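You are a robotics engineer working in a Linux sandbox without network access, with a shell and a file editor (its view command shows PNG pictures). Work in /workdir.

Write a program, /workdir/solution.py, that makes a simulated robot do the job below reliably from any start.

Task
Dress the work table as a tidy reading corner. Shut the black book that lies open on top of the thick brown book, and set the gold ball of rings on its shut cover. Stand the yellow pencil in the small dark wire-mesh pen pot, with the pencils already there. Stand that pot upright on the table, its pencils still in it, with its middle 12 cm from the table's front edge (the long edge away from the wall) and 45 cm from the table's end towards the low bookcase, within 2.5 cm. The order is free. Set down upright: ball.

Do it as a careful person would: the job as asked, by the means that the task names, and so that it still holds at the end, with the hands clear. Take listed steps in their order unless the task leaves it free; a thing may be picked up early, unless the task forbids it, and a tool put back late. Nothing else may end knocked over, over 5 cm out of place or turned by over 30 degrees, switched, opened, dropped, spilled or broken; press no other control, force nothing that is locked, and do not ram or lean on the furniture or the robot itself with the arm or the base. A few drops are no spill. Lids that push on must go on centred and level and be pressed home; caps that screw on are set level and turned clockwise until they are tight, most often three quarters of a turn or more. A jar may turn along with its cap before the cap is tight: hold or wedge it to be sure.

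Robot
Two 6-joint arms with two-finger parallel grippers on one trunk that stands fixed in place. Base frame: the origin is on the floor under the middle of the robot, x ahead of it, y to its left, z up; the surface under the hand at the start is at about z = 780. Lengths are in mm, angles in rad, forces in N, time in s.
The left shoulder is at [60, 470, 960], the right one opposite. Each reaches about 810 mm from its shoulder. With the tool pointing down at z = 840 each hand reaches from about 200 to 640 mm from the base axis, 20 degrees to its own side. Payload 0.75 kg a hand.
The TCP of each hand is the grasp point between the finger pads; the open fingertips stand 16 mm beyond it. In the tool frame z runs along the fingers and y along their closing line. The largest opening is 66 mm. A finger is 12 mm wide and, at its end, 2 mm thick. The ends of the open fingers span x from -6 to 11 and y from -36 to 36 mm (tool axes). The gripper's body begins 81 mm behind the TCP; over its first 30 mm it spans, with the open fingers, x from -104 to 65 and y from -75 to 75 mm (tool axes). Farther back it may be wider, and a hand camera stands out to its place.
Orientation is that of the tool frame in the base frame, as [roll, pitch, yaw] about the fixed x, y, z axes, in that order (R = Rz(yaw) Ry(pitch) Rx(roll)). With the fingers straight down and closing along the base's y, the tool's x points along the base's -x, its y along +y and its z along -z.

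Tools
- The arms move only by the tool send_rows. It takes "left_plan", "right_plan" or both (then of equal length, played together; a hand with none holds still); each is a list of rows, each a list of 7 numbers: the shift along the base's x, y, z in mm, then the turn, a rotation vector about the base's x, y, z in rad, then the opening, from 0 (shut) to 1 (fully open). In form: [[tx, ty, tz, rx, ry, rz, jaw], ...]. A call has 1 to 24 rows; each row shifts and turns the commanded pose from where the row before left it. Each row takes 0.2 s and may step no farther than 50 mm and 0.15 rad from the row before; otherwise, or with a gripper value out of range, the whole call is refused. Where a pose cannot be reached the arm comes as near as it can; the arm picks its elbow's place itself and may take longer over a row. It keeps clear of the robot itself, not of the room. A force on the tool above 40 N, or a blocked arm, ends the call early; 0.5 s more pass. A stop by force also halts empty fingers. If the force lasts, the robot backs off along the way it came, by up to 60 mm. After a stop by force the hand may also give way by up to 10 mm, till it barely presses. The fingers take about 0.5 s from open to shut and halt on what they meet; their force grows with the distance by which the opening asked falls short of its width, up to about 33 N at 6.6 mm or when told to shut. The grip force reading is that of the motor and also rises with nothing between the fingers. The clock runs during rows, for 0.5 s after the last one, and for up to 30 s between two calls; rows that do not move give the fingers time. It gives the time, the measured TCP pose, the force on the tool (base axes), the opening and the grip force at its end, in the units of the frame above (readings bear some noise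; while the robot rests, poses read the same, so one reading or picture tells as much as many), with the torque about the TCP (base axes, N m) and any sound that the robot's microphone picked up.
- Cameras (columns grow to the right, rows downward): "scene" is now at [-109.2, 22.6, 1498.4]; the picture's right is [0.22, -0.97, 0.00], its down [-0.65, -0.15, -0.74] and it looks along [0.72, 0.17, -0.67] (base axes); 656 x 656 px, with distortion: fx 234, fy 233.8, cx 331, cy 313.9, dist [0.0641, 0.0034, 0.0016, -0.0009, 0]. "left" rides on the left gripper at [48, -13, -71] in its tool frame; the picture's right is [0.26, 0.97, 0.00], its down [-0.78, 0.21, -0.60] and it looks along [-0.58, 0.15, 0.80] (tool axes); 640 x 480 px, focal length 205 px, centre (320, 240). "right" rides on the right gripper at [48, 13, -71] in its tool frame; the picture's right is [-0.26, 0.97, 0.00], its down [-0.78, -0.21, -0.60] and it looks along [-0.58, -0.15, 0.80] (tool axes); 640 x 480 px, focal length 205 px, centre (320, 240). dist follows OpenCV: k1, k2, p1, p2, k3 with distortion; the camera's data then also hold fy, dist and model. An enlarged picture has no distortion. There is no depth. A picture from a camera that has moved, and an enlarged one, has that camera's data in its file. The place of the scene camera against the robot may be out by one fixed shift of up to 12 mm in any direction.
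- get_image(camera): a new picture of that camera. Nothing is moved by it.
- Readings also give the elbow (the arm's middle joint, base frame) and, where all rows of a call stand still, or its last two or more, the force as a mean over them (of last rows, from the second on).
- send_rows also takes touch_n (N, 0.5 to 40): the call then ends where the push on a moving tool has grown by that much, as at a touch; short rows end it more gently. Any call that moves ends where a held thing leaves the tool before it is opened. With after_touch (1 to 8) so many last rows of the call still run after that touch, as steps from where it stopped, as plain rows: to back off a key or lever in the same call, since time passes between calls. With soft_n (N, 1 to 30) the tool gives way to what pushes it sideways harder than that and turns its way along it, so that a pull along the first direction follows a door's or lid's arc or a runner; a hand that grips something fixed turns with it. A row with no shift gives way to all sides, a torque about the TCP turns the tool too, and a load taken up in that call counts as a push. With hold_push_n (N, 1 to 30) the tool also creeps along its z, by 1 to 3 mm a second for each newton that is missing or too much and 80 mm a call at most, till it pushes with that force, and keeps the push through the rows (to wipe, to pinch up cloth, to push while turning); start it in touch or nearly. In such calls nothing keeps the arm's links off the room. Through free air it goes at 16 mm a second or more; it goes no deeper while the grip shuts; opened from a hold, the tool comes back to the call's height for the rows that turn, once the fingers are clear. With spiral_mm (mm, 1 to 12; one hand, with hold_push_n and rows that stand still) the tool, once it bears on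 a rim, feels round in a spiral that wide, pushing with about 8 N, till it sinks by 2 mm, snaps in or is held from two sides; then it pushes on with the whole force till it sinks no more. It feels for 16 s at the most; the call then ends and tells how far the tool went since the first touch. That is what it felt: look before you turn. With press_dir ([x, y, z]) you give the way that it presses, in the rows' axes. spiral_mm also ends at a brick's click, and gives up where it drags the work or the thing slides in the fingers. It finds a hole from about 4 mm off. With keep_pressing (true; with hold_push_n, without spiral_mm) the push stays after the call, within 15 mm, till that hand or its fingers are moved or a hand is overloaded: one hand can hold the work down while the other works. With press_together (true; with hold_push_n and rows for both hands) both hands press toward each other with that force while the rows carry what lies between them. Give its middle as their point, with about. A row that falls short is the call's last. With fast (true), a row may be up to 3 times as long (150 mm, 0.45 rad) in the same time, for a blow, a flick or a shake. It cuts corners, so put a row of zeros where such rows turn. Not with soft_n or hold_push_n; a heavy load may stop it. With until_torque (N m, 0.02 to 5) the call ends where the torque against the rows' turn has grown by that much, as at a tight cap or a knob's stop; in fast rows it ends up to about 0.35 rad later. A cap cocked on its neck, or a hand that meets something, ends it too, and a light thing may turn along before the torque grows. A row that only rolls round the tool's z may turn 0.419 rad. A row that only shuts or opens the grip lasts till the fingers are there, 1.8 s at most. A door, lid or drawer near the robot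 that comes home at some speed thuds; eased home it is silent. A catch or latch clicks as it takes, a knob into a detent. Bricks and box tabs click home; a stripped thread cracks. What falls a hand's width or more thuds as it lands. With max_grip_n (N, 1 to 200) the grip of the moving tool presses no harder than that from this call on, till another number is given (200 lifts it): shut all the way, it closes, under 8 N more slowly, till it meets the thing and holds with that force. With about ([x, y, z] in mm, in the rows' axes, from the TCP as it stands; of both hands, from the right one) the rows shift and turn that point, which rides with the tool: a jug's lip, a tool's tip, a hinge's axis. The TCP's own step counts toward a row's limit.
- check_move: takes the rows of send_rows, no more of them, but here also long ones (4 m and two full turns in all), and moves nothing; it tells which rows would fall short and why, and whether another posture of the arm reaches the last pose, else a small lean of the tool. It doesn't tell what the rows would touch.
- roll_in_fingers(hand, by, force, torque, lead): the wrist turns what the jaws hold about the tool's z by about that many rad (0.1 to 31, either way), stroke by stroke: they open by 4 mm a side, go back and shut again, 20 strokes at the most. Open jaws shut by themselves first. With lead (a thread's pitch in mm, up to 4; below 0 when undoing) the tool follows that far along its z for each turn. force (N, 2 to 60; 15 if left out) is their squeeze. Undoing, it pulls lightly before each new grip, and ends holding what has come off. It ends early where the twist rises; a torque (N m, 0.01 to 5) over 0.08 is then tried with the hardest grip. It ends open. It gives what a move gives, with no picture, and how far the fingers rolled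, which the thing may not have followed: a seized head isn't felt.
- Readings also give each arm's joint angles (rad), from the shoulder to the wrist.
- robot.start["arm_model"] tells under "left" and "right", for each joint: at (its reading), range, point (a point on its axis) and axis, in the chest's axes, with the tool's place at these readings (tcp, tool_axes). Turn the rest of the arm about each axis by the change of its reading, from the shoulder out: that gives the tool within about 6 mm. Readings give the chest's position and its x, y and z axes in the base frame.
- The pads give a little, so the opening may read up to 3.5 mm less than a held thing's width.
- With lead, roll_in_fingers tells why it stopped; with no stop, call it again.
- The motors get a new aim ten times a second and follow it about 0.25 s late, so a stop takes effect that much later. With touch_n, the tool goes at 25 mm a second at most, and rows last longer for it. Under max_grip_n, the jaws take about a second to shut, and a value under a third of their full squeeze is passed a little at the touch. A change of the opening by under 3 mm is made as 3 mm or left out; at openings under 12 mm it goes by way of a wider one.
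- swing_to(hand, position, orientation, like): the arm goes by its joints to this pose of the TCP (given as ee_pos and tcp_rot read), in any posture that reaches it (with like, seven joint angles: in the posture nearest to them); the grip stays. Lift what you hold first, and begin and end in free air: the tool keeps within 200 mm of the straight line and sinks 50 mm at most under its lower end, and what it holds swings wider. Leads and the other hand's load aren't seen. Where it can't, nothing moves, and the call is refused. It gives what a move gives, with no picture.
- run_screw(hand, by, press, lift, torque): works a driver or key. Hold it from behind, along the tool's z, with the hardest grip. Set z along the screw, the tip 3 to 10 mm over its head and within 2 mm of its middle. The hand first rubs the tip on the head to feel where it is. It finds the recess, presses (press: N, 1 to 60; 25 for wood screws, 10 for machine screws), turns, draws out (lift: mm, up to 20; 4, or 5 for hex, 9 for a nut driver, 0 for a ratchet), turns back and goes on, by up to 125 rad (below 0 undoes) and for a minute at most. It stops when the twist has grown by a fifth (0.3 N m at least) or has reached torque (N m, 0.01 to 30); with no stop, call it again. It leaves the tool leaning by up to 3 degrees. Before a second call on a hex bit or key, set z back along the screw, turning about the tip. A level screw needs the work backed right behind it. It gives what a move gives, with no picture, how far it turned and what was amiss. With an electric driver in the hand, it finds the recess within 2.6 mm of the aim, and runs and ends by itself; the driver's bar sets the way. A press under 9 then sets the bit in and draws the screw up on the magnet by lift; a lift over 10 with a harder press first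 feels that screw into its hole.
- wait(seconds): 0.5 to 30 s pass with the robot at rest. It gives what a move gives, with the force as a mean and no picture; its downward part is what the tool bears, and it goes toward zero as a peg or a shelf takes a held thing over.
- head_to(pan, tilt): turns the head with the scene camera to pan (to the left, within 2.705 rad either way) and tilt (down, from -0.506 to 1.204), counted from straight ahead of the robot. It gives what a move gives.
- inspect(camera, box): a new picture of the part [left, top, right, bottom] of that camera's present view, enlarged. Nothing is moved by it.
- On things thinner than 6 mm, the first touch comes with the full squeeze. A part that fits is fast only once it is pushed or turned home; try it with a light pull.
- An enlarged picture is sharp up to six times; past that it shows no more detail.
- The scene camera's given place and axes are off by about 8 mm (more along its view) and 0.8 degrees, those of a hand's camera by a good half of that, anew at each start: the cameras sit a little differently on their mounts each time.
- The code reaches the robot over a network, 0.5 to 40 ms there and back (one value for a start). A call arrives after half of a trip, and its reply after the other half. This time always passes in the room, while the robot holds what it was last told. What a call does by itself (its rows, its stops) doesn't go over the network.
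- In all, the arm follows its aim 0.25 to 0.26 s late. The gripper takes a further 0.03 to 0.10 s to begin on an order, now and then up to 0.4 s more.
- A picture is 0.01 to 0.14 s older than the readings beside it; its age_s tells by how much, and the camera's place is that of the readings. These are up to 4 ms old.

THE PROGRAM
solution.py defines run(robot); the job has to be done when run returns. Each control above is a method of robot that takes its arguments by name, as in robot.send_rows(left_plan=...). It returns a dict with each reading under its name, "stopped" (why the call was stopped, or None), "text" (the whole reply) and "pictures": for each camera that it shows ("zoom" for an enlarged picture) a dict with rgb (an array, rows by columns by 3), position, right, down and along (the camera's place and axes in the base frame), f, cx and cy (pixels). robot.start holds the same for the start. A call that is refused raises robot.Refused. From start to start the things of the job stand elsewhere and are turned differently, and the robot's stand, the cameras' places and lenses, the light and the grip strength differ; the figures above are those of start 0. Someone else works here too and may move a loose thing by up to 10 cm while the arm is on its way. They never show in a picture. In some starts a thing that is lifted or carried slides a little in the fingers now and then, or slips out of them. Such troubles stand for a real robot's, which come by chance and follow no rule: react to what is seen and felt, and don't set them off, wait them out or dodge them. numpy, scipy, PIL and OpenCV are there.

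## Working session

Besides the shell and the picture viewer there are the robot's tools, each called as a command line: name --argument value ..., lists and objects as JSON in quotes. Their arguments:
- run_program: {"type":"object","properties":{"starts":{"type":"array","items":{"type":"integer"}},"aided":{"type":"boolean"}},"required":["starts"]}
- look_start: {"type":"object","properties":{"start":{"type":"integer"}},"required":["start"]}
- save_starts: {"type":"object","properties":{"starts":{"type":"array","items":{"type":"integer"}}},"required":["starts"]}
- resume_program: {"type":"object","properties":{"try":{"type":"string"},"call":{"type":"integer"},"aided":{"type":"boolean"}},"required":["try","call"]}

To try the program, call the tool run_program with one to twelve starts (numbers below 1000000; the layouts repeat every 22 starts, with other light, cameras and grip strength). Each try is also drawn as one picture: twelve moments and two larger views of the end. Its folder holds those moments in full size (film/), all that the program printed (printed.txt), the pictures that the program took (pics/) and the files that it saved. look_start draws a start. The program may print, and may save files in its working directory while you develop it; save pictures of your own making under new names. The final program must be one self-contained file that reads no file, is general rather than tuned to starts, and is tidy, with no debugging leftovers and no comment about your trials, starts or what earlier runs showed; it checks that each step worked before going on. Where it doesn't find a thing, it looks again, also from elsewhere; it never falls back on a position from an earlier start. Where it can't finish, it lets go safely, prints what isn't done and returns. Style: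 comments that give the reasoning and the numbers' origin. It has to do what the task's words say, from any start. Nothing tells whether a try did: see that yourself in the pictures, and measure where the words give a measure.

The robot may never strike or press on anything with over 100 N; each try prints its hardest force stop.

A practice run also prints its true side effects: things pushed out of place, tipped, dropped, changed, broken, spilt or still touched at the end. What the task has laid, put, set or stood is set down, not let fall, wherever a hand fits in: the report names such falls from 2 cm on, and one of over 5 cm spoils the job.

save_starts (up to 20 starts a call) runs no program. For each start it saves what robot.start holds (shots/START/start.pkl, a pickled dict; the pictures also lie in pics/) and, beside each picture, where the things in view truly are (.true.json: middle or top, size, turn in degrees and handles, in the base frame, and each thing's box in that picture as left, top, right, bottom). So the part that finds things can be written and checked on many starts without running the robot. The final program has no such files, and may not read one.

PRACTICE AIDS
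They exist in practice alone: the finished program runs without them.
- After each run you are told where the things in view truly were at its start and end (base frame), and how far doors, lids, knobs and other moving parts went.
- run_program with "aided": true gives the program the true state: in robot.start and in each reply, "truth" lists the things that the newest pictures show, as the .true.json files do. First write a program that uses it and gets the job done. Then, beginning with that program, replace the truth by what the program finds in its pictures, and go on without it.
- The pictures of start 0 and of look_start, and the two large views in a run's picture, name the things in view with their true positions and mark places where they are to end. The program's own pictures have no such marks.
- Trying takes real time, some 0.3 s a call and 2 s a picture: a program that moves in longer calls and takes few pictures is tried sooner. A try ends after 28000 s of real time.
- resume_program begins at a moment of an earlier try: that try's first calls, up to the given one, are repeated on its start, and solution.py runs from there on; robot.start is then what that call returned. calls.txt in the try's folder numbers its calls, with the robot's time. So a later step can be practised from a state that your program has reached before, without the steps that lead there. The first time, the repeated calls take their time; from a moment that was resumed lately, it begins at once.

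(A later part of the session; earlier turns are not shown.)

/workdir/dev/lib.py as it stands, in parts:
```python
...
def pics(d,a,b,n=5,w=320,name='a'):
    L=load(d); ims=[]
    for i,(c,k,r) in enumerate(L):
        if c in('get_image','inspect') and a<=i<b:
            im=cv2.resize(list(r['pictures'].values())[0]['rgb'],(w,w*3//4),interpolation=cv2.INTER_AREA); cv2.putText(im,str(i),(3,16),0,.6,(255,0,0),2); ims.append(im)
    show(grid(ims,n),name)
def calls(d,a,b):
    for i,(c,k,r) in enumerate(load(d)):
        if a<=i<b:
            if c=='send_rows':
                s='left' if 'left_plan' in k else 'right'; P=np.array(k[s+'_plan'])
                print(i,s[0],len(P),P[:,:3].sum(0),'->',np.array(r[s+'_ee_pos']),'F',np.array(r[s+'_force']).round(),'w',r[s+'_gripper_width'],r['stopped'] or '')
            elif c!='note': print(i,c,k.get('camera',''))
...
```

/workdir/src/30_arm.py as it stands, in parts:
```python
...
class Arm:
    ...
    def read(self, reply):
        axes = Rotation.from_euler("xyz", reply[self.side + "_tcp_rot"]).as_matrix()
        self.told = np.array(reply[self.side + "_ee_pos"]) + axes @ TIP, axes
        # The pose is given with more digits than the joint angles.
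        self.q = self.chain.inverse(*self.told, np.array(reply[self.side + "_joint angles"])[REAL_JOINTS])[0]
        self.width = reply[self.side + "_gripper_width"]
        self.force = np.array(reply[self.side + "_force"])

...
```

View /workdir/pics/a.png

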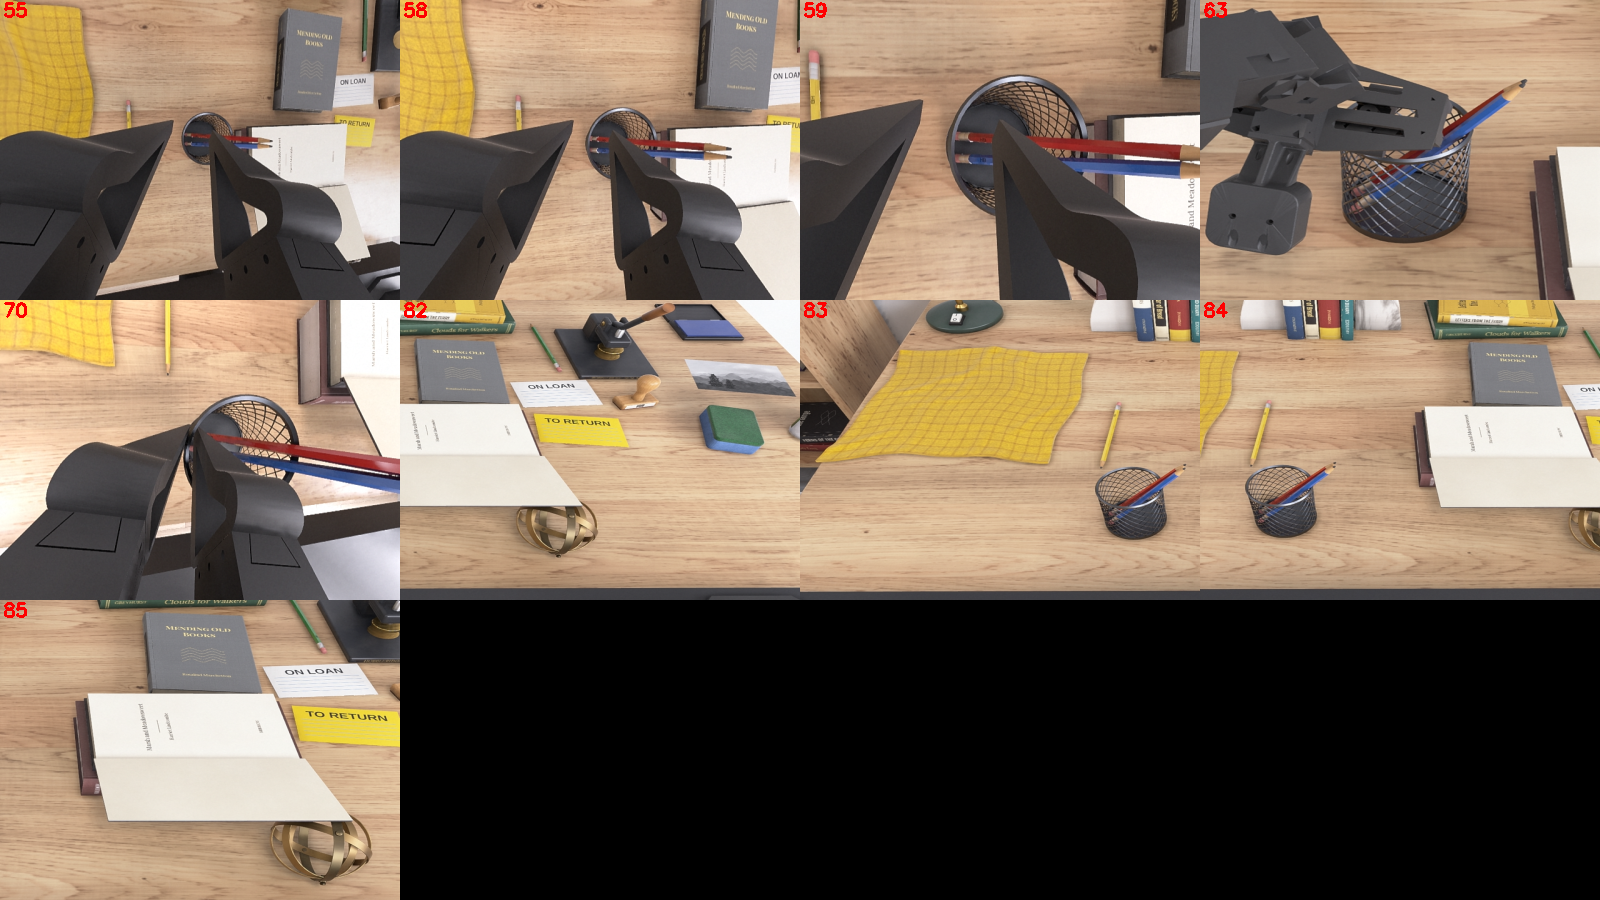

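run_program --starts '[32,33,35,37,39,40,42,43]'

```text
start 32: the program ran to its end; ended at 365 s after 243 calls; force stops 0; side effects: none; picture: runs/022_start32/film.png
truly, at the start (base frame, mm): pencil middle [528.0, 190.0, 784.0], turned -160.0 degrees; pen pot middle [530.0, 50.0, 829.0], turned -90.0 degrees; cover of marsh and meadowsweet middle [347.0, -152.0, 834.0], turned to 185.0 degrees (shut 0.0, open 185.0); ring ball ornament middle [292.0, -332.0, 828.0], turned -54.0 degrees; book middle [479.0, -151.0, 825.0], turned -90.0 degrees; work table top top [616.0, -100.0, 780.0], turned -90.0 degrees; middle swivel ring middle [292.0, -332.0, 828.0], turned to -0.0 degrees (shut 0.0, open 360.0); outer swivel ring middle [292.0, -332.0, 828.0], turned to -0.0 degrees (shut 0.0, open 360.0); inner swivel ring middle [292.0, -332.0, 828.0], turned to -0.0 degrees (shut 0.0, open 360.0); pages of marsh and meadowsweet middle [477.0, -151.0, 833.0], turned to -0.0 degrees (shut 0.0, open 180.0); cover of the far side of the moor middle [474.0, -150.0, 819.0], turned to -0.0 degrees (shut 0.0, open 185.0); pages of the far side of the moor middle [468.0, -150.0, 809.0], turned to -0.0 degrees (shut 0.0, open 180.0); book middle [470.0, -150.0, 790.0], turned -90.0 degrees; pencil middle [520.0, 34.0, 857.0], turned -91.0 degrees; pencil middle [533.0, 33.0, 856.0], turned -99.0 degrees; loan card middle [530.0, -360.0, 781.0], turned -96.0 degrees
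truly, at the end (base frame, mm): pencil middle [308.0, 171.0, 863.0], turned 83.0 degrees; pen pot middle [321.0, 148.0, 829.0], turned -96.0 degrees; cover of marsh and meadowsweet middle [491.0, -166.0, 837.0], turned to -0.0 degrees (shut 0.0, open 185.0); ring ball ornament middle [487.0, -165.0, 887.0], turned -122.0 degrees; book middle [488.0, -166.0, 825.0], turned -88.0 degrees; work table top top [616.0, -100.0, 780.0], turned -90.0 degrees; spray bottle trigger middle [542.0, -760.0, 1005.0], turned to -0.0 degrees (shut 0.0, open 20.0); spray bottle middle [530.0, -725.0, 915.0], turned 110.0 degrees; sponge middle [520.0, -575.0, 796.0]; rubber stamp middle [605.0, -465.0, 819.0], turned -78.0 degrees; loan card middle [530.0, -360.0, 781.0], turned -96.0 degrees; pencil middle [310.0, 133.0, 856.0], turned -99.0 degrees; pencil middle [322.0, 130.0, 856.0], turned -105.0 degrees
truly, parts that move: cover of marsh and meadowsweet turns from 0 (shut) to 185 (open) degrees: 185 at the start, -0 to 185 on the way, -0 at the end; middle swivel ring turns from 0 (shut) to 360 (open) degrees: -0 at the start, -0 to -0 on the way, -0 at the end; outer swivel ring turns from 0 (shut) to 360 (open) degrees: -0 at the start, -0 to -0 on the way, -0 at the end; inner swivel ring turns from 0 (shut) to 360 (open) degrees: -0 at the start, -0 to -0 on the way, -0 at the end; pages of marsh and meadowsweet turns from 0 (shut) to 180 (open) degrees: -0 at the start, -0 to -0 on the way, -0 at the end; cover of the far side of the moor turns from 0 (shut) to 185 (open) degrees: -0 at the start, -0 to -0 on the way, -0 at the end; pages of the far side of the moor turns from 0 (shut) to 180 (open) degrees: -0 at the start, -0 to -0 on the way, -0 at the end; lamp shade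 turns from 0 (shut) to 55 (open) degrees: -0 at the start, -0 to -0 on the way, -0 at the end
Trying to stand the yellow pencil in the pot: the fingers shut on nothing.
The reading corner is dressed.

start 33: the program ran to its end; ended at 354 s after 254 calls; force stops 0; side effects: none; picture: runs/022_start33/film.png
truly, at the start (base frame, mm): pencil middle [548.0, 130.0, 784.0], turned -90.0 degrees; pen pot middle [530.0, 0.0, 829.0], turned -90.0 degrees; cover of marsh and meadowsweet middle [350.0, -201.0, 862.0], turned to 161.2 degrees (shut 0.0, open 185.0); ring ball ornament middle [297.0, -242.0, 829.0], turned 111.0 degrees; book middle [479.0, -201.0, 825.0], turned -90.0 degrees; work table top top [616.0, -150.0, 780.0], turned -90.0 degrees; inner swivel ring middle [297.0, -242.0, 829.0], turned to -0.0 degrees (shut 0.0, open 360.0); middle swivel ring middle [297.0, -242.0, 829.0], turned to -0.0 degrees (shut 0.0, open 360.0); outer swivel ring middle [297.0, -242.0, 829.0], turned to -0.0 degrees (shut 0.0, open 360.0); pages of marsh and meadowsweet middle [477.0, -201.0, 833.0], turned to -0.0 degrees (shut 0.0, open 180.0); cover of the far side of the moor middle [474.0, -200.0, 819.0], turned to -0.0 degrees (shut 0.0, open 185.0); pages of the far side of the moor middle [468.0, -200.0, 809.0], turned to -0.0 degrees (shut 0.0, open 180.0); book middle [470.0, -200.0, 790.0], turned -90.0 degrees; pencil middle [520.0, -16.0, 857.0], turned -91.0 degrees; pencil middle [533.0, -17.0, 856.0], turned -99.0 degrees; loan card middle [530.0, -410.0, 781.0], turned -96.0 degrees
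truly, at the end (base frame, mm): pencil middle [313.0, 77.0, 859.0], turned 121.0 degrees; pen pot middle [323.0, 99.0, 829.0], turned -89.0 degrees; cover of marsh and meadowsweet middle [483.0, -201.0, 837.0], turned to -0.0 degrees (shut 0.0, open 185.0); ring ball ornament middle [481.0, -200.0, 887.0], turned 112.0 degrees; book middle [479.0, -201.0, 825.0], turned -90.0 degrees; work table top top [616.0, -150.0, 780.0], turned -90.0 degrees; spray bottle trigger middle [542.0, -810.0, 1005.0], turned to -0.0 degrees (shut 0.0, open 20.0); sponge middle [520.0, -625.0, 796.0]; loan card middle [530.0, -410.0, 781.0], turned -96.0 degrees; inner swivel ring middle [481.0, -200.0, 887.0], turned to -0.0 degrees (shut 0.0, open 360.0); middle swivel ring middle [481.0, -200.0, 887.0], turned to -0.0 degrees (shut 0.0, open 360.0); outer swivel ring middle [481.0, -200.0, 887.0], turned to -0.0 degrees (shut 0.0, open 360.0); spray bottle middle [530.0, -775.0, 915.0], turned 110.0 degrees; rubber stamp middle [605.0, -515.0, 819.0], turned -78.0 degrees; embosser lever middle [715.0, -515.0, 916.0], turned to -0.0 degrees (shut 0.0, open 34.0); pages of marsh and meadowsweet middle [477.0, -201.0, 833.0], turned to -0.0 degrees (shut 0.0, open 180.0)
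truly, parts that move: cover of marsh and meadowsweet turns from 0 (shut) to 185 (open) degrees: 161.2 at the start, -0 to 161.2 on the way, -0 at the end; inner swivel ring turns from 0 (shut) to 360 (open) degrees: -0 at the start, -0 to -0 on the way, -0 at the end; middle swivel ring turns from 0 (shut) to 360 (open) degrees: -0 at the start, -0 to -0 on the way, -0 at the end; outer swivel ring turns from 0 (shut) to 360 (open) degrees: -0 at the start, -0 to -0 on the way, -0 at the end; pages of marsh and meadowsweet turns from 0 (shut) to 180 (open) degrees: -0 at the start, -0 to -0 on the way, -0 at the end; cover of the far side of the moor turns from 0 (shut) to 185 (open) degrees: -0 at the start, -0 to -0 on the way, -0 at the end; pages of the far side of the moor turns from 0 (shut) to 180 (open) degrees: -0 at the start, -0 to -0 on the way, -0 at the end; spray bottle trigger turns from 0 (shut) to 20 (open) degrees: -0 at the start, -0 to -0 on the way, -0 at the end
The reading corner is dressed.

start 35: the program ran to its end; ended at 350 s after 239 calls; force stops 0; side effects: none; picture: runs/022_start35/film.png
truly, at the start (base frame, mm): pencil middle [553.0, 169.0, 784.0], turned -33.0 degrees; pen pot middle [530.0, 50.0, 829.0], turned -90.0 degrees; cover of marsh and meadowsweet middle [352.0, -152.0, 865.0], turned to 158.0 degrees (shut 0.0, open 185.0); ring ball ornament middle [310.0, -200.0, 828.0], turned 10.0 degrees; book middle [479.0, -151.0, 825.0], turned -90.0 degrees; work table top top [616.0, -100.0, 780.0], turned -90.0 degrees; outer swivel ring middle [310.0, -200.0, 828.0], turned to -0.0 degrees (shut 0.0, open 360.0); middle swivel ring middle [310.0, -200.0, 828.0], turned to -0.0 degrees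 (shut 0.0, open 360.0); inner swivel ring middle [310.0, -200.0, 828.0], turned to -0.0 degrees (shut 0.0, open 360.0); pages of marsh and meadowsweet middle [477.0, -151.0, 833.0], turned to -0.0 degrees (shut 0.0, open 180.0); cover of the far side of the moor middle [474.0, -150.0, 819.0], turned to -0.0 degrees (shut 0.0, open 185.0); pages of the far side of the moor middle [468.0, -150.0, 809.0], turned to -0.0 degrees (shut 0.0, open 180.0); book middle [470.0, -150.0, 790.0], turned -90.0 degrees; pencil middle [520.0, 34.0, 857.0], turned -91.0 degrees; pencil middle [533.0, 33.0, 856.0], turned -99.0 degrees; loan card middle [530.0, -360.0, 781.0], turned -96.0 degrees
truly, at the end (base frame, mm): pencil middle [302.0, 132.0, 859.0], turned 97.0 degrees; pen pot middle [320.0, 148.0, 829.0], turned -93.0 degrees; cover of marsh and meadowsweet middle [484.0, -147.0, 837.0], turned to -0.0 degrees (shut 0.0, open 185.0); ring ball ornament middle [477.0, -148.0, 887.0], turned 33.0 degrees; book middle [480.0, -147.0, 825.0], turned -91.0 degrees; work table top top [616.0, -100.0, 780.0], turned -90.0 degrees; sponge middle [520.0, -575.0, 796.0]; spray bottle middle [530.0, -725.0, 915.0], turned 110.0 degrees; pencil middle [312.0, 132.0, 856.0], turned -96.0 degrees
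truly, parts that move: cover of marsh and meadowsweet turns from 0 (shut) to 185 (open) degrees: 158 at the start, -0 to 158 on the way, -0 at the end; outer swivel ring turns from 0 (shut) to 360 (open) degrees: -0 at the start, -0 to -0 on the way, 0 at the end; middle swivel ring turns from 0 (shut) to 360 (open) degrees: -0 at the start, -0 to -0 on the way, 0 at the end; inner swivel ring turns from 0 (shut) to 360 (open) degrees: -0 at the start, -0 to -0 on the way, 0 at the end; pages of marsh and meadowsweet turns from 0 (shut) to 180 (open) degrees: -0 at the start, -0 to -0 on the way, -0 at the end; cover of the far side of the moor turns from 0 (shut) to 185 (open) degrees: -0 at the start, -0 to -0 on the way, -0 at the end; pages of the far side of the moor turns from 0 (shut) to 180 (open) degrees: -0 at the start, -0 to -0 on the way, -0 at the end; lamp shade turns from 0 (shut) to 55 (open) degrees: -0 at the start, -0 to -0 on the way, -0 at the end
Trying to stand the yellow pencil in the pot: the fingers shut on nothing.
The reading corner is dressed.

start 37: the program ran to its end; ended at 302 s after 216 calls; force stops 0; side effects: none; picture: runs/022_start37/film.png
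truly, at the start (base frame, mm): pencil middle [540.0, 188.0, 784.0], turned 180.0 degrees; pen pot middle [530.0, 50.0, 829.0], turned -90.0 degrees; cover of marsh and meadowsweet middle [350.0, -151.0, 859.0], turned to 163.2 degrees (shut 0.0, open 185.0); ring ball ornament middle [280.0, -246.0, 828.0], turned 68.0 degrees; book middle [479.0, -151.0, 825.0], turned -90.0 degrees; work table top top [616.0, -100.0, 780.0], turned -90.0 degrees; middle swivel ring middle [280.0, -246.0, 828.0], turned to -0.0 degrees (shut 0.0, open 360.0); outer swivel ring middle [280.0, -246.0, 828.0], turned to -0.0 degrees (shut 0.0, open 360.0); inner swivel ring middle [280.0, -246.0, 828.0], turned to -0.0 degrees (shut 0.0, open 360.0); pencil middle [520.0, 34.0, 857.0], turned -91.0 degrees; pencil middle [533.0, 33.0, 856.0], turned -99.0 degrees; pages of marsh and meadowsweet middle [477.0, -151.0, 833.0], turned to -0.0 degrees (shut 0.0, open 180.0); cover of the far side of the moor middle [474.0, -150.0, 819.0], turned to -0.0 degrees (shut 0.0, open 185.0); pages of the far side of the moor middle [468.0, -150.0, 809.0], turned to -0.0 degrees (shut 0.0, open 180.0); book middle [470.0, -150.0, 790.0], turned -90.0 degrees
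truly, at the end (base frame, mm): pencil middle [302.0, 145.0, 870.0], turned 98.0 degrees; pen pot middle [327.0, 145.0, 829.0], turned -84.0 degrees; cover of marsh and meadowsweet middle [485.0, -145.0, 837.0], turned to -0.0 degrees (shut 0.0, open 185.0); ring ball ornament middle [481.0, -146.0, 887.0], turned 67.0 degrees; book middle [482.0, -145.0, 825.0], turned -91.0 degrees; work table top top [616.0, -100.0, 780.0], turned -90.0 degrees; spray bottle trigger middle [543.0, -759.0, 1005.0], turned to -0.0 degrees (shut 0.0, open 20.0); sponge middle [520.0, -575.0, 796.0]; spray bottle middle [530.0, -725.0, 915.0], turned 110.0 degrees; loan card middle [530.0, -360.0, 781.0], turned -96.0 degrees; rubber stamp middle [605.0, -465.0, 819.0], turned -78.0 degrees
truly, parts that move: cover of marsh and meadowsweet turns from 0 (shut) to 185 (open) degrees: 163.2 at the start, -0 to 163.2 on the way, -0 at the end; middle swivel ring turns from 0 (shut) to 360 (open) degrees: -0 at the start, -0 to -0 on the way, -0 at the end; outer swivel ring turns from 0 (shut) to 360 (open) degrees: -0 at the start, -0 to -0 on the way, -0 at the end; inner swivel ring turns from 0 (shut) to 360 (open) degrees: -0 at the start, -0 to -0 on the way, -0 at the end; pages of marsh and meadowsweet turns from 0 (shut) to 180 (open) degrees: -0 at the start, -0 to -0 on the way, -0 at the end; cover of the far side of the moor turns from 0 (shut) to 185 (open) degrees: -0 at the start, -0 to -0 on the way, -0 at the end; pages of the far side of the moor turns from 0 (shut) to 180 (open) degrees: -0 at the start, -0 to -0 on the way, -0 at the end; spray bottle trigger turns from 0 (shut) to 20 (open) degrees: -0 at the start, -0 to -0 on the way, -0 at the end
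The reading corner is dressed.

start 39: the program ran to its end; ended at 325 s after 216 calls; force stops 0; side effects: none; picture: runs/022_start39/film.png
truly, at the start (base frame, mm): pencil middle [541.0, 243.0, 784.0], turned -68.0 degrees; pen pot middle [530.0, 100.0, 829.0], turned -90.0 degrees; cover of marsh and meadowsweet middle [349.0, -102.0, 858.0], turned to 164.1 degrees (shut 0.0, open 185.0); ring ball ornament middle [272.0, -195.0, 828.0], turned 15.0 degrees; book middle [479.0, -101.0, 825.0], turned -90.0 degrees; work table top top [616.0, -50.0, 780.0], turned -90.0 degrees; outer swivel ring middle [272.0, -195.0, 828.0], turned to -0.0 degrees (shut 0.0, open 360.0); inner swivel ring middle [272.0, -195.0, 828.0], turned to -0.0 degrees (shut 0.0, open 360.0); middle swivel ring middle [272.0, -195.0, 828.0], turned to -0.0 degrees (shut 0.0, open 360.0); pencil middle [520.0, 84.0, 857.0], turned -91.0 degrees; pencil middle [533.0, 83.0, 856.0], turned -99.0 degrees; pages of marsh and meadowsweet middle [477.0, -101.0, 833.0], turned to -0.0 degrees (shut 0.0, open 180.0); cover of the far side of the moor middle [474.0, -100.0, 819.0], turned to -0.0 degrees (shut 0.0, open 185.0); pages of the far side of the moor middle [468.0, -100.0, 809.0], turned to -0.0 degrees (shut 0.0, open 180.0); book middle [470.0, -100.0, 790.0], turned -90.0 degrees
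truly, at the end (base frame, mm): pencil middle [330.0, 212.0, 856.0], turned -75.0 degrees; pen pot middle [323.0, 195.0, 829.0], turned -80.0 degrees; cover of marsh and meadowsweet middle [483.0, -101.0, 837.0], turned to -0.0 degrees (shut 0.0, open 185.0); ring ball ornament middle [479.0, -101.0, 887.0], turned 84.0 degrees; book middle [479.0, -101.0, 825.0], turned -90.0 degrees; work table top top [616.0, -50.0, 780.0], turned -90.0 degrees; spray bottle trigger middle [542.0, -710.0, 1005.0], turned to -0.0 degrees (shut 0.0, open 20.0); spray bottle middle [530.0, -675.0, 915.0], turned 110.0 degrees; sponge middle [520.0, -525.0, 796.0]; pencil middle [328.0, 179.0, 856.0], turned -87.0 degrees; pencil middle [317.0, 178.0, 856.0], turned -83.0 degrees; rubber stamp middle [605.0, -415.0, 819.0], turned -78.0 degrees
truly, parts that move: cover of marsh and meadowsweet turns from 0 (shut) to 185 (open) degrees: 164.1 at the start, -0 to 164.1 on the way, -0 at the end; outer swivel ring turns from 0 (shut) to 360 (open) degrees: -0 at the start, -0 to -0 on the way, 0 at the end; inner swivel ring turns from 0 (shut) to 360 (open) degrees: -0 at the start, -0 to -0 on the way, 0 at the end; middle swivel ring turns from 0 (shut) to 360 (open) degrees: -0 at the start, -0 to -0 on the way, 0 at the end; pages of marsh and meadowsweet turns from 0 (shut) to 180 (open) degrees: -0 at the start, -0 to -0 on the way, -0 at the end; cover of the far side of the moor turns from 0 (shut) to 185 (open) degrees: -0 at the start, -0 to -0 on the way, -0 at the end; pages of the far side of the moor turns from 0 (shut) to 180 (open) degrees: -0 at the start, -0 to -0 on the way, -0 at the end; spray bottle trigger turns from 0 (shut) to 20 (open) degrees: -0 at the start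, -0 to -0 on the way, -0 at the end
The reading corner is dressed.

start 40: the program ran to its end; ended at 312 s after 217 calls; force stops 0; side effects: none; picture: runs/022_start40/film.png
truly, at the start (base frame, mm): pencil middle [539.0, 138.0, 784.0], turned -173.0 degrees; pen pot middle [530.0, 0.0, 829.0], turned -90.0 degrees; cover of marsh and meadowsweet middle [350.0, -201.0, 862.0], turned to 161.3 degrees (shut 0.0, open 185.0); ring ball ornament middle [294.0, -226.0, 828.0], turned 83.0 degrees; book middle [479.0, -201.0, 825.0], turned -90.0 degrees; work table top top [616.0, -150.0, 780.0], turned -90.0 degrees; pages of marsh and meadowsweet middle [477.0, -201.0, 833.0], turned to -0.0 degrees (shut 0.0, open 180.0); inner swivel ring middle [294.0, -226.0, 828.0], turned to -0.0 degrees (shut 0.0, open 360.0); middle swivel ring middle [294.0, -226.0, 828.0], turned to -0.0 degrees (shut 0.0, open 360.0); outer swivel ring middle [294.0, -226.0, 828.0], turned to -0.0 degrees (shut 0.0, open 360.0); cover of the far side of the moor middle [474.0, -200.0, 819.0], turned to -0.0 degrees (shut 0.0, open 185.0); pages of the far side of the moor middle [468.0, -200.0, 809.0], turned to -0.0 degrees (shut 0.0, open 180.0); book middle [470.0, -200.0, 790.0], turned -90.0 degrees; loan card middle [530.0, -410.0, 781.0], turned -96.0 degrees; pencil middle [520.0, -16.0, 857.0], turned -91.0 degrees; pencil middle [533.0, -17.0, 856.0], turned -99.0 degrees
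truly, at the end (base frame, mm): pencil middle [319.0, 121.0, 858.0], turned 80.0 degrees; pen pot middle [331.0, 103.0, 829.0], turned -78.0 degrees; cover of marsh and meadowsweet middle [484.0, -198.0, 837.0], turned to -0.0 degrees (shut 0.0, open 185.0); ring ball ornament middle [481.0, -198.0, 887.0], turned 83.0 degrees; book middle [480.0, -198.0, 825.0], turned -91.0 degrees; work table top top [616.0, -150.0, 780.0], turned -90.0 degrees; sponge middle [520.0, -625.0, 796.0]; loan card middle [530.0, -410.0, 781.0], turned -96.0 degrees; inner swivel ring middle [481.0, -198.0, 887.0], turned to -0.0 degrees (shut 0.0, open 360.0); middle swivel ring middle [481.0, -198.0, 887.0], turned to -0.0 degrees (shut 0.0, open 360.0); outer swivel ring middle [481.0, -198.0, 887.0], turned to -0.0 degrees (shut 0.0, open 360.0); spray bottle middle [530.0, -775.0, 915.0], turned 110.0 degrees; rubber stamp middle [605.0, -515.0, 819.0], turned -78.0 degrees
truly, parts that move: cover of marsh and meadowsweet turns from 0 (shut) to 185 (open) degrees: 161.3 at the start, -0 to 161.3 on the way, -0 at the end; pages of marsh and meadowsweet turns from 0 (shut) to 180 (open) degrees: -0 at the start, -0 to -0 on the way, -0 at the end; inner swivel ring turns from 0 (shut) to 360 (open) degrees: -0 at the start, -0 to -0 on the way, -0 at the end; middle swivel ring turns from 0 (shut) to 360 (open) degrees: -0 at the start, -0 to -0 on the way, -0 at the end; outer swivel ring turns from 0 (shut) to 360 (open) degrees: -0 at the start, -0 to -0 on the way, -0 at the end; cover of the far side of the moor turns from 0 (shut) to 185 (open) degrees: -0 at the start, -0 to -0 on the way, -0 at the end; pages of the far side of the moor turns from 0 (shut) to 180 (open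) degrees: -0 at the start, -0 to -0 on the way, -0 at the end; lamp shade turns from 0 (shut) to 55 (open) degrees: -0 at the start, -0 to -0 on the way, -0 at the end
The reading corner is dressed.

start 42: the program ran to its end; ended at 329 s after 230 calls; force stops 0; side effects: none; picture: runs/022_start42/film.png
truly, at the start (base frame, mm): pencil middle [548.0, 180.0, 784.0], turned -90.0 degrees; pen pot middle [530.0, 50.0, 829.0], turned -90.0 degrees; cover of marsh and meadowsweet middle [353.0, -152.0, 867.0], turned to 156.3 degrees (shut 0.0, open 185.0); ring ball ornament middle [317.0, -206.0, 829.0], turned 17.0 degrees; book middle [479.0, -151.0, 825.0], turned -90.0 degrees; work table top top [616.0, -100.0, 780.0], turned -90.0 degrees; inner swivel ring middle [317.0, -206.0, 829.0], turned to -0.0 degrees (shut 0.0, open 360.0); outer swivel ring middle [317.0, -206.0, 829.0], turned to -0.0 degrees (shut 0.0, open 360.0); middle swivel ring middle [317.0, -206.0, 829.0], turned to -0.0 degrees (shut 0.0, open 360.0); pages of marsh and meadowsweet middle [477.0, -151.0, 833.0], turned to -0.0 degrees (shut 0.0, open 180.0); cover of the far side of the moor middle [474.0, -150.0, 819.0], turned to -0.0 degrees (shut 0.0, open 185.0); pages of the far side of the moor middle [468.0, -150.0, 809.0], turned to -0.0 degrees (shut 0.0, open 180.0); book middle [470.0, -150.0, 790.0], turned -90.0 degrees; pencil middle [520.0, 34.0, 857.0], turned -91.0 degrees; pencil middle [533.0, 33.0, 856.0], turned -99.0 degrees
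truly, at the end (base frame, mm): pencil middle [331.0, 131.0, 857.0], turned 76.0 degrees; pen pot middle [322.0, 149.0, 829.0], turned -93.0 degrees; cover of marsh and meadowsweet middle [482.0, -151.0, 837.0], turned to -0.0 degrees (shut 0.0, open 185.0); ring ball ornament middle [478.0, -151.0, 887.0], turned 17.0 degrees; book middle [479.0, -151.0, 825.0], turned -90.0 degrees; work table top top [616.0, -100.0, 780.0], turned -90.0 degrees; sponge middle [520.0, -575.0, 796.0]; spray bottle middle [530.0, -725.0, 915.0], turned 110.0 degrees; rubber stamp middle [605.0, -465.0, 819.0], turned -78.0 degrees; loan card middle [530.0, -360.0, 781.0], turned -96.0 degrees; embosser lever middle [715.0, -465.0, 916.0], turned to -0.0 degrees (shut 0.0, open 34.0); inner swivel ring middle [478.0, -151.0, 887.0], turned to -0.0 degrees (shut 0.0, open 360.0); outer swivel ring middle [478.0, -151.0, 887.0], turned to -0.0 degrees (shut 0.0, open 360.0); middle swivel ring middle [478.0, -151.0, 887.0], turned to -0.0 degrees (shut 0.0, open 360.0); microfibre cloth middle [626.0, 426.0, 783.0], its own corners [[456.0, 605.0, 783.0], [452.0, 278.0, 786.0], [778.0, 261.0, 783.0], [781.0, 586.0, 789.0]], 100% lying open
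truly, parts that move: cover of marsh and meadowsweet turns from 0 (shut) to 185 (open) degrees: 156.3 at the start, -0 to 156.3 on the way, -0 at the end; inner swivel ring turns from 0 (shut) to 360 (open) degrees: -0 at the start, -0 to -0 on the way, -0 at the end; outer swivel ring turns from 0 (shut) to 360 (open) degrees: -0 at the start, -0 to -0 on the way, -0 at the end; middle swivel ring turns from 0 (shut) to 360 (open) degrees: -0 at the start, -0 to -0 on the way, -0 at the end; pages of marsh and meadowsweet turns from 0 (shut) to 180 (open) degrees: -0 at the start, -0 to -0 on the way, -0 at the end; cover of the far side of the moor turns from 0 (shut) to 185 (open) degrees: -0 at the start, -0 to -0 on the way, -0 at the end; pages of the far side of the moor turns from 0 (shut) to 180 (open) degrees: -0 at the start, -0 to -0 on the way, -0 at the end; spray bottle trigger turns from 0 (shut) to 20 (open) degrees: -0 at the start, -0 to -0 on the way, -0 at the end
The reading corner is dressed.

start 43: the program ran to its end; ended at 339 s after 231 calls; force stops 0; side effects: none; picture: runs/022_start43/film.png
truly, at the start (base frame, mm): pencil middle [548.0, 180.0, 784.0], turned -90.0 degrees; pen pot middle [530.0, 50.0, 829.0], turned -90.0 degrees; cover of marsh and meadowsweet middle [347.0, -152.0, 848.0], turned to 173.5 degrees (shut 0.0, open 185.0); ring ball ornament middle [243.0, -282.0, 829.0], turned 68.0 degrees; book middle [480.0, -151.0, 825.0], turned -90.0 degrees; work table top top [616.0, -100.0, 780.0], turned -90.0 degrees; outer swivel ring middle [243.0, -282.0, 829.0], turned to -0.0 degrees (shut 0.0, open 360.0); inner swivel ring middle [243.0, -282.0, 829.0], turned to -0.0 degrees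 (shut 0.0, open 360.0); middle swivel ring middle [243.0, -282.0, 829.0], turned to -0.0 degrees (shut 0.0, open 360.0); pages of marsh and meadowsweet middle [478.0, -151.0, 833.0], turned to -0.0 degrees (shut 0.0, open 180.0); pencil middle [520.0, 34.0, 857.0], turned -91.0 degrees; cover of the far side of the moor middle [474.0, -150.0, 819.0], turned to -0.0 degrees (shut 0.0, open 185.0); pencil middle [533.0, 33.0, 856.0], turned -99.0 degrees; pages of the far side of the moor middle [468.0, -150.0, 809.0], turned to -0.0 degrees (shut 0.0, open 180.0); book middle [470.0, -150.0, 790.0], turned -90.0 degrees; loan card middle [530.0, -360.0, 781.0], turned -96.0 degrees
truly, at the end (base frame, mm): pencil middle [311.0, 133.0, 856.0], turned 89.0 degrees; pen pot middle [323.0, 148.0, 829.0], turned -90.0 degrees; cover of marsh and meadowsweet middle [483.0, -147.0, 837.0], turned to -0.0 degrees (shut 0.0, open 185.0); ring ball ornament middle [476.0, -146.0, 887.0], turned 69.0 degrees; book middle [479.0, -147.0, 825.0], turned -91.0 degrees; work table top top [616.0, -100.0, 780.0], turned -90.0 degrees; spray bottle trigger middle [542.0, -760.0, 1005.0], turned to -0.0 degrees (shut 0.0, open 20.0); sponge middle [520.0, -575.0, 796.0]; spray bottle middle [530.0, -725.0, 915.0], turned 110.0 degrees; loan card middle [530.0, -360.0, 781.0], turned -96.0 degrees; rubber stamp middle [605.0, -465.0, 819.0], turned -78.0 degrees
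truly, parts that move: cover of marsh and meadowsweet turns from 0 (shut) to 185 (open) degrees: 173.5 at the start, -0 to 173.5 on the way, -0 at the end; outer swivel ring turns from 0 (shut) to 360 (open) degrees: -0 at the start, -0 to -0 on the way, -0 at the end; inner swivel ring turns from 0 (shut) to 360 (open) degrees: -0 at the start, -0 to -0 on the way, -0 at the end; middle swivel ring turns from 0 (shut) to 360 (open) degrees: -0 at the start, -0 to -0 on the way, -0 at the end; pages of marsh and meadowsweet turns from 0 (shut) to 180 (open) degrees: -0 at the start, -0 to -0 on the way, -0 at the end; cover of the far side of the moor turns from 0 (shut) to 185 (open) degrees: -0 at the start, -0 to -0 on the way, -0 at the end; pages of the far side of the moor turns from 0 (shut) to 180 (open) degrees: -0 at the start, -0 to -0 on the way, -0 at the end; lamp shade turns from 0 (shut) to 55 (open) degrees: -0 at the start, -0 to -0 on the way, -0 at the end
The reading corner is dressed.
```

```bash
cd /workdir && for s in 32 35; do echo; echo == $s;  grep -v -e standing_pencil runs/022_start$s/dev.txt | cut -c1-80 | sed -n 6,24p; done; for s in 33 42 43; do echo; echo == $s; grep -v -e "survey" -e standing_pencil runs/022_start$s/dev.txt | cut -c1-60 | tr '\n' ';'; done
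```

```text
== 32
88 survey pot [-1.2  0.5] pencil [520.3 207.4 784. ] book [ 405.8 -133. ] [360.3
88 plan_cover left [1.0, -1.0, 65.0, 0.65, -0.6, 0.0] 2.5
117 survey pot [-3.1 -1. ] pencil [520.5 207.5 784. ] book [ 413.8 -149. ] [362.
117 plan_pencil left [-1.0, 128.0, 0.45, -0.0] 0.3
125 refit_pencil [0.8 0.6 0. ] 0.74
130 touch_down [-1.3 -1.   0. ] 0.5
133 touch_down [-1.5 -3.  -0.3] 0.6
134 grip FAILED the fingers shut on nothing
145 survey pot [-3.3 -1. ] pencil [571.2 197.  784. ] book [ 413.8 -149. ] [362.
145 plan_pencil left [-1.0, 128.0, 0.55, -0.0] 0.1
154 refit_pencil [1.7 1.2 0. ] 0.66
158 touch_down [0.4 0.7 0. ] 0.8
161 touch_down [ 1.  -0.2 -0.1] 0.3
162 grip 6.0
162 plan_standing left [1.05, 4.0] 1.1
168 refit_pencil [ 0.1  1.5 -0.4] 0.73
168 plan_standing left [0.0, 4.0] 0.7
184 survey pot [-1.8  0.7] pencil [300.5 189.7 862.1] book [ 413.8 -149. ] [362.
190 find_ball 2 [ 283.7 -313.5  828.9] tilt 0.3 share 0.80

== 35
87 survey pot [-3.6 -1. ] pencil [568.1 176.6 784. ] book [ 435.5 -143.3] [  1.4
87 plan_cover right [-1.0, 1.0, 65.0, 0.5, 0.0, 0.0] 0.7
116 survey pot [-3.6 -1. ] pencil [566.4 177.6 784. ] book [ 435.5 -138.3] [0.7 
116 plan_pencil left [1.0, 128.0, 0.35, -0.0] 1.5
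124 refit_pencil [ 1.5 -0.4  0. ] 0.87
128 touch_down [ 2.4 -0.6  1.1] 0.8
131 touch_down [ 2.1 -1.6  0.4] 0.6
132 grip FAILED the fingers shut on nothing
143 survey pot [-3.6 -1. ] pencil [627.5 162.5 784. ] book [ 435.5 -138.3] [0.7 
143 plan_pencil left [1.0, 128.0, 0.45, -0.0] 1.8
151 refit_pencil [ 0.9 -0.5  0. ] 0.77
156 touch_down [ 1.  -2.   0.2] 0.5
159 touch_down [ 0.9 -2.   0.1] 0.1
160 grip 6.1
160 plan_standing left [2.09, 4.0] 1.3
166 refit_pencil [-0.  -1.8  1.9] 0.96
166 plan_standing left [0.0, 4.0] 0.7
181 survey pot [-3.4 -1. ] pencil [340.9 124.8 862.6] book [ 435.5 -138.3] [0.7 
187 find_ball 2 [ 331.8 -194.   827.9] tilt 0.3 share 0.73

== 33
51 plan_pot left [1.31, -0.4, -1.0, 0.0] 0.9;66 settle short [-3.7 -0.2  4.3];67 pot_near [0.2 0.  0. ] 0.41;68 grip 4.9;79 touch_down [ 3.7  0.1 -0.1] 0.9;91 plan_pot left [0.52, 0.0, 1.0, 0.0] 0.0;102 pot_near [-0.2  0.   0. ] 0.44;103 grip 3.0;113 touch_down [ 1.1  0.4 -0.5] 0.3;124 plan_cover right [-1.0, 1.0, 80.0, 0.5, 0.0, 0.0] 0.0;152 plan_pencil left [1.0, 128.0, 0.55, -0.0] 1.9;160 refit_pencil [-0.5 -1.   0. ] 0.76;166 touch_down [ 1.4 -1.   1.5] 0.5;170 touch_down [ 2.5 -0.   0.1] 0.9;171 grip 5.9;171 plan_standing left [-3.14, 4.0] 1.5;178 refit_pencil [-0.1  0.  -4. ] 0.95;178 plan_standing left [0.0, 4.0] 0.7;200 find_ball 2 [ 270.7 -234.1  829.3] tilt 0.3 share 0.78;200 plan_ball right [1.0, 4.71, 0.0, -1.0, 0.0] 1.5;208 refit_ball [-2.2 -0.7  0.7] [-0.  -0.1  0.1];210 refit_ball [-0.1  0.   0.2] [ 0.1 -0.1  0.1];214 settle short [-0.5 -0.3 -0.7];215 grip 8.9;222 refit_ball [-0.1  0.7 -0.2] [-1.1 -0.2  0. ];226 refit_ball [ 0.2 -0.4  0.3] [0.1 0.2 0.1];235 touch_down [ 1.2  0.9 -0.8] 0.5;252 find_ball 2 [ 454.6 -195.5  887.9] tilt 0.2 share 0.79;
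== 42
51 plan_pot left [1.31, -0.4, -1.0, 0.0] 0.5;67 pot_near [0. 0. 0.] 0.45;68 grip 4.1;77 touch_down [ 0.7 -0.7  1.1] 0.3;89 plan_cover right [-1.0, 1.0, 50.0, 0.5, 0.0, 0.0] 1.1;118 plan_pencil left [1.0, 128.0, 0.55, -0.0] 2.0;127 refit_pencil [ 0.3 -0.5  0. ] 0.74;134 touch_down [ 1.6 -1.4 -0.4] 0.7;138 touch_down [ 2.8 -1.   0.5] 0.5;139 grip 6.0;139 plan_standing left [-2.88, 4.0] 1.4;146 refit_pencil [ 0.2 -2.1 -4. ] 0.86;146 plan_standing left [0.0, 4.0] 0.7;168 find_ball 2 [ 275.4 -209.5  827.7] tilt 0.4 share 0.76;168 plan_ball right [1.0, 4.71, 0.4, 1.0, 0.0] 2.5;176 refit_ball [-0.6 -0.7 -0.6] [-0.  -0.1 -0. ];185 refit_ball [ 0.1 -0.2  0.3] [-0.1  0.  -0. ];188 grip 9.1;195 refit_ball [-0.3 -1.3 -0.5] [0.  0.1 0.2];201 settle short [ 1.  -0.5  1.5];204 refit_ball [ 0.2  0.  -0.4] [-0. -0.  0.];211 touch_down [2.9 0.9 0.8] 0.5;228 find_ball 2 [ 435.  -155.   886.1] tilt 0.1 share 0.76;
== 43
51 plan_pot left [1.31, -0.4, -1.0, 0.0] 0.5;66 pot_near [0.2 0.  0. ] 0.47;67 grip 4.5;76 settle short [ 2.7 -0.3 -0.6];80 touch_down [ 1.  -1.7  0.6] 0.3;92 plan_cover right [-1.0, 1.0, 80.0, 0.5, -0.4, 0.0] 0.6;99 sight only 63;121 plan_pencil left [1.0, 128.0, 0.55, -0.0] 1.9;130 refit_pencil [ 0.1 -0.5  0. ] 0.76;138 touch_down [ 0.8 -1.5 -0.1] 0.6;141 touch_down [ 0.5 -1.6 -0. ] 0.5;142 grip 5.8;142 plan_standing left [-2.88, 4.0] 1.4;149 refit_pencil [ 0.3 -2.1 -2.1] 0.86;149 plan_standing left [0.0, 4.0] 0.7;173 find_ball 2 [ 245.4 -286.7  828.3] tilt 1.8 share 0.76;173 plan_ball right [1.0, 4.71, 0.0, 1.0, 0.0] 1.6;181 refit_ball [ 0.5 -2.1  0.6] [ 0.1 -0.1  0.1];185 refit_ball [0.1 0.2 0.1] [-0.1  0.1 -0.1];188 grip 9.0;196 refit_ball [-0.2 -0.5 -0.2] [ 0.  -0.   0.3];203 refit_ball [ 0.5  0.1 -0.2] [-0.1  0.1 -0.1];209 settle short [ 0.8 -1.   1.1];212 touch_down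 [-1.9  0.8  0.6] 0.1;229 find_ball 2 [ 480.2 -154.5  888.6] tilt 0.2 share 0.70;
```

```bash
cd /workdir && grep survey runs/022_start33/dev.txt | cut -c1-60; for s in 32 35 37 39 40 42 43; do grep -e plan_pot -e "touch_down" -e grip runs/022_start$s/dev.txt | head -3 | tr '\n' ';'; grep survey runs/022_start$s/dev.txt | sed -n 2p | cut -c1-28; done;  cat > dev/q.py <<'E'
exec(open('/workdir/dev/lib.py').read())
calls('022_start33',59,83)
pics('022_start33',58,90,4,400)
E
python dev/q.py
```

```text
51 survey pot [204.7 -99.7] pencil [523.4 131.8 784. ] book 
91 survey pot [12.1  0.8] pencil [523.4 131.1 784. ] book [ 
124 survey pot [0.6 0.6] pencil [523.5 131.6 784. ] book [ 3
152 survey pot [0.6 0.6] pencil [523.4 131.  784. ] book [ 3
194 survey pot [0.8 0.8] pencil [304.   73.9 867.1] book [ 3
252 survey pot [1.  0.8] pencil [293.9  77.1 863. ] book [ 3
51 plan_pot left [1.57, -0.4, -1.0, 0.0] 0.5;66 grip 4.8;76 touch_down [ 1.3  0.1 -0. ] 0.1;88 survey pot [-1.2  0.5] pe
51 plan_pot left [1.57, -0.4, -1.0, 0.0] 0.5;65 grip 4.8;75 touch_down [ 0.2 -0.8  0.4] 0.4;87 survey pot [-3.6 -1. ] pe
51 plan_pot left [1.57, -0.4, 1.0, 0.0] 0.5;66 grip 3.5;77 touch_down [ 1.1 -0.4  0.2] 0.2;88 survey pot [ 4.  -3.3] pe
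51 plan_pot left [1.57, -0.2, 1.0, 0.0] 0.1;63 grip 3.2;74 touch_down [ 1.2 -0.2 -6.2] 0.6;85 survey pot [ 2.5 -2.1] pe
51 plan_pot left [1.31, -0.6, -1.0, 0.0] 1.2;67 grip 6.8;78 touch_down [2.5 0.4 4.4] 0.6;90 survey pot [7.2 4.5] penc
51 plan_pot left [1.31, -0.4, -1.0, 0.0] 0.5;68 grip 4.1;77 touch_down [ 0.7 -0.7  1.1] 0.3;89 survey pot [0.3 1.5] penc
51 plan_pot left [1.31, -0.4, -1.0, 0.0] 0.5;67 grip 4.5;80 touch_down [ 1.  -1.7  0.6] 0.3;92 survey pot [ 0.  -0.6] pe
59 get_image left
60 inspect left
61 l 5 [  1.6  -2.5 -28.6] -> [535.8  41.6 898.9] F [ 7. -6.  5.] w 30.0 
62 l 5 [ -0.9   0.3 -31.2] -> [536.7  42.1 873.3] F [ 3. -2.  5.] w 30.0 
63 l 1 [-1.3 -0.7 -5.3] -> [534.8  43.3 863.9] F [-19.  18.  -0.] w 30.0 
64 l 1 [ 3.  -3.5  9.3] -> [537.2  40.7 870. ] F [-8.  8.  1.] w 30.0 
65 l 1 [-2.8  2.2 -4.5] -> [534.2  42.5 862.2] F [ 13. -11.   3.] w 30.0 
66 inspect scene
67 l 3 [0. 0. 0.] -> [533.4  43.1 861.7] F [-10.  10.   0.] w 4.9 
68 l 8 [ 4.1 -3.1 39.8] -> [535.2  39.5 881. ] F [-8.  7. -8.] w 3.2 
69 l 1 [1.  3.5 3.1] -> [536.1  42.3 881.8] F [-1.  2. -8.] w 3.2 
70 l 22 [-207.3   96.9    2.3] -> [332.5 138.4 905.3] F [ 7. -9. -5.] w 3.2 
71 l 2 [0. 0. 0.] -> [332.1 138.7 905.4] F [  9. -13.  -3.] w 3.2 
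72 get_image left
73 l 11 [ -6.6   8.2 -42.8] -> [325.  144.5 877.2] F [ 1. -3.  6.] w 3.2 
74 l 1 [ 2.2  0.1 -2.3] -> [325.5 145.2 873.3] F [-2.  3.  4.] w 3.2 
75 l 3 [ 1.8  1.1 -8.1] -> [328.9 145.8 867.4] F [ 1. -2.  6.] w 3.2 
76 l 2 [-2.5 -0.9 -2.4] -> [329.6 145.9 866.1] F [ 5. -4.  9.] w 3.2 
77 l 2 [-3.3 -0.6 -2.6] -> [329.7 145.6 865.9] F [ 7. -6. 14.] w 3.2 
78 l 1 [ 8.6 -0.2 11.3] -> [330.9 146.  866.2] F [ 2. -6.  0.] w 3.2 
79 l 3 [0. 0. 0.] -> [331.4 146.8 865.9] F [ 2. -3. -1.] w 30.2 
80 l 11 [-7.2 -4.8 71. ] -> [323.5 144.1 926.1] F [ -0.  -0. -10.] w 30.2 
81 l 4 [-2.4 -1.5 63.1] -> [323.5 140.7 987.9] F [ 0. -1. -9.] w 30.2 
82 l 24 [ 54.5 214.9  61.2] -> [ 380.4  353.7 1054.4] F [  0.  -0. -10.] w 30.2 
```

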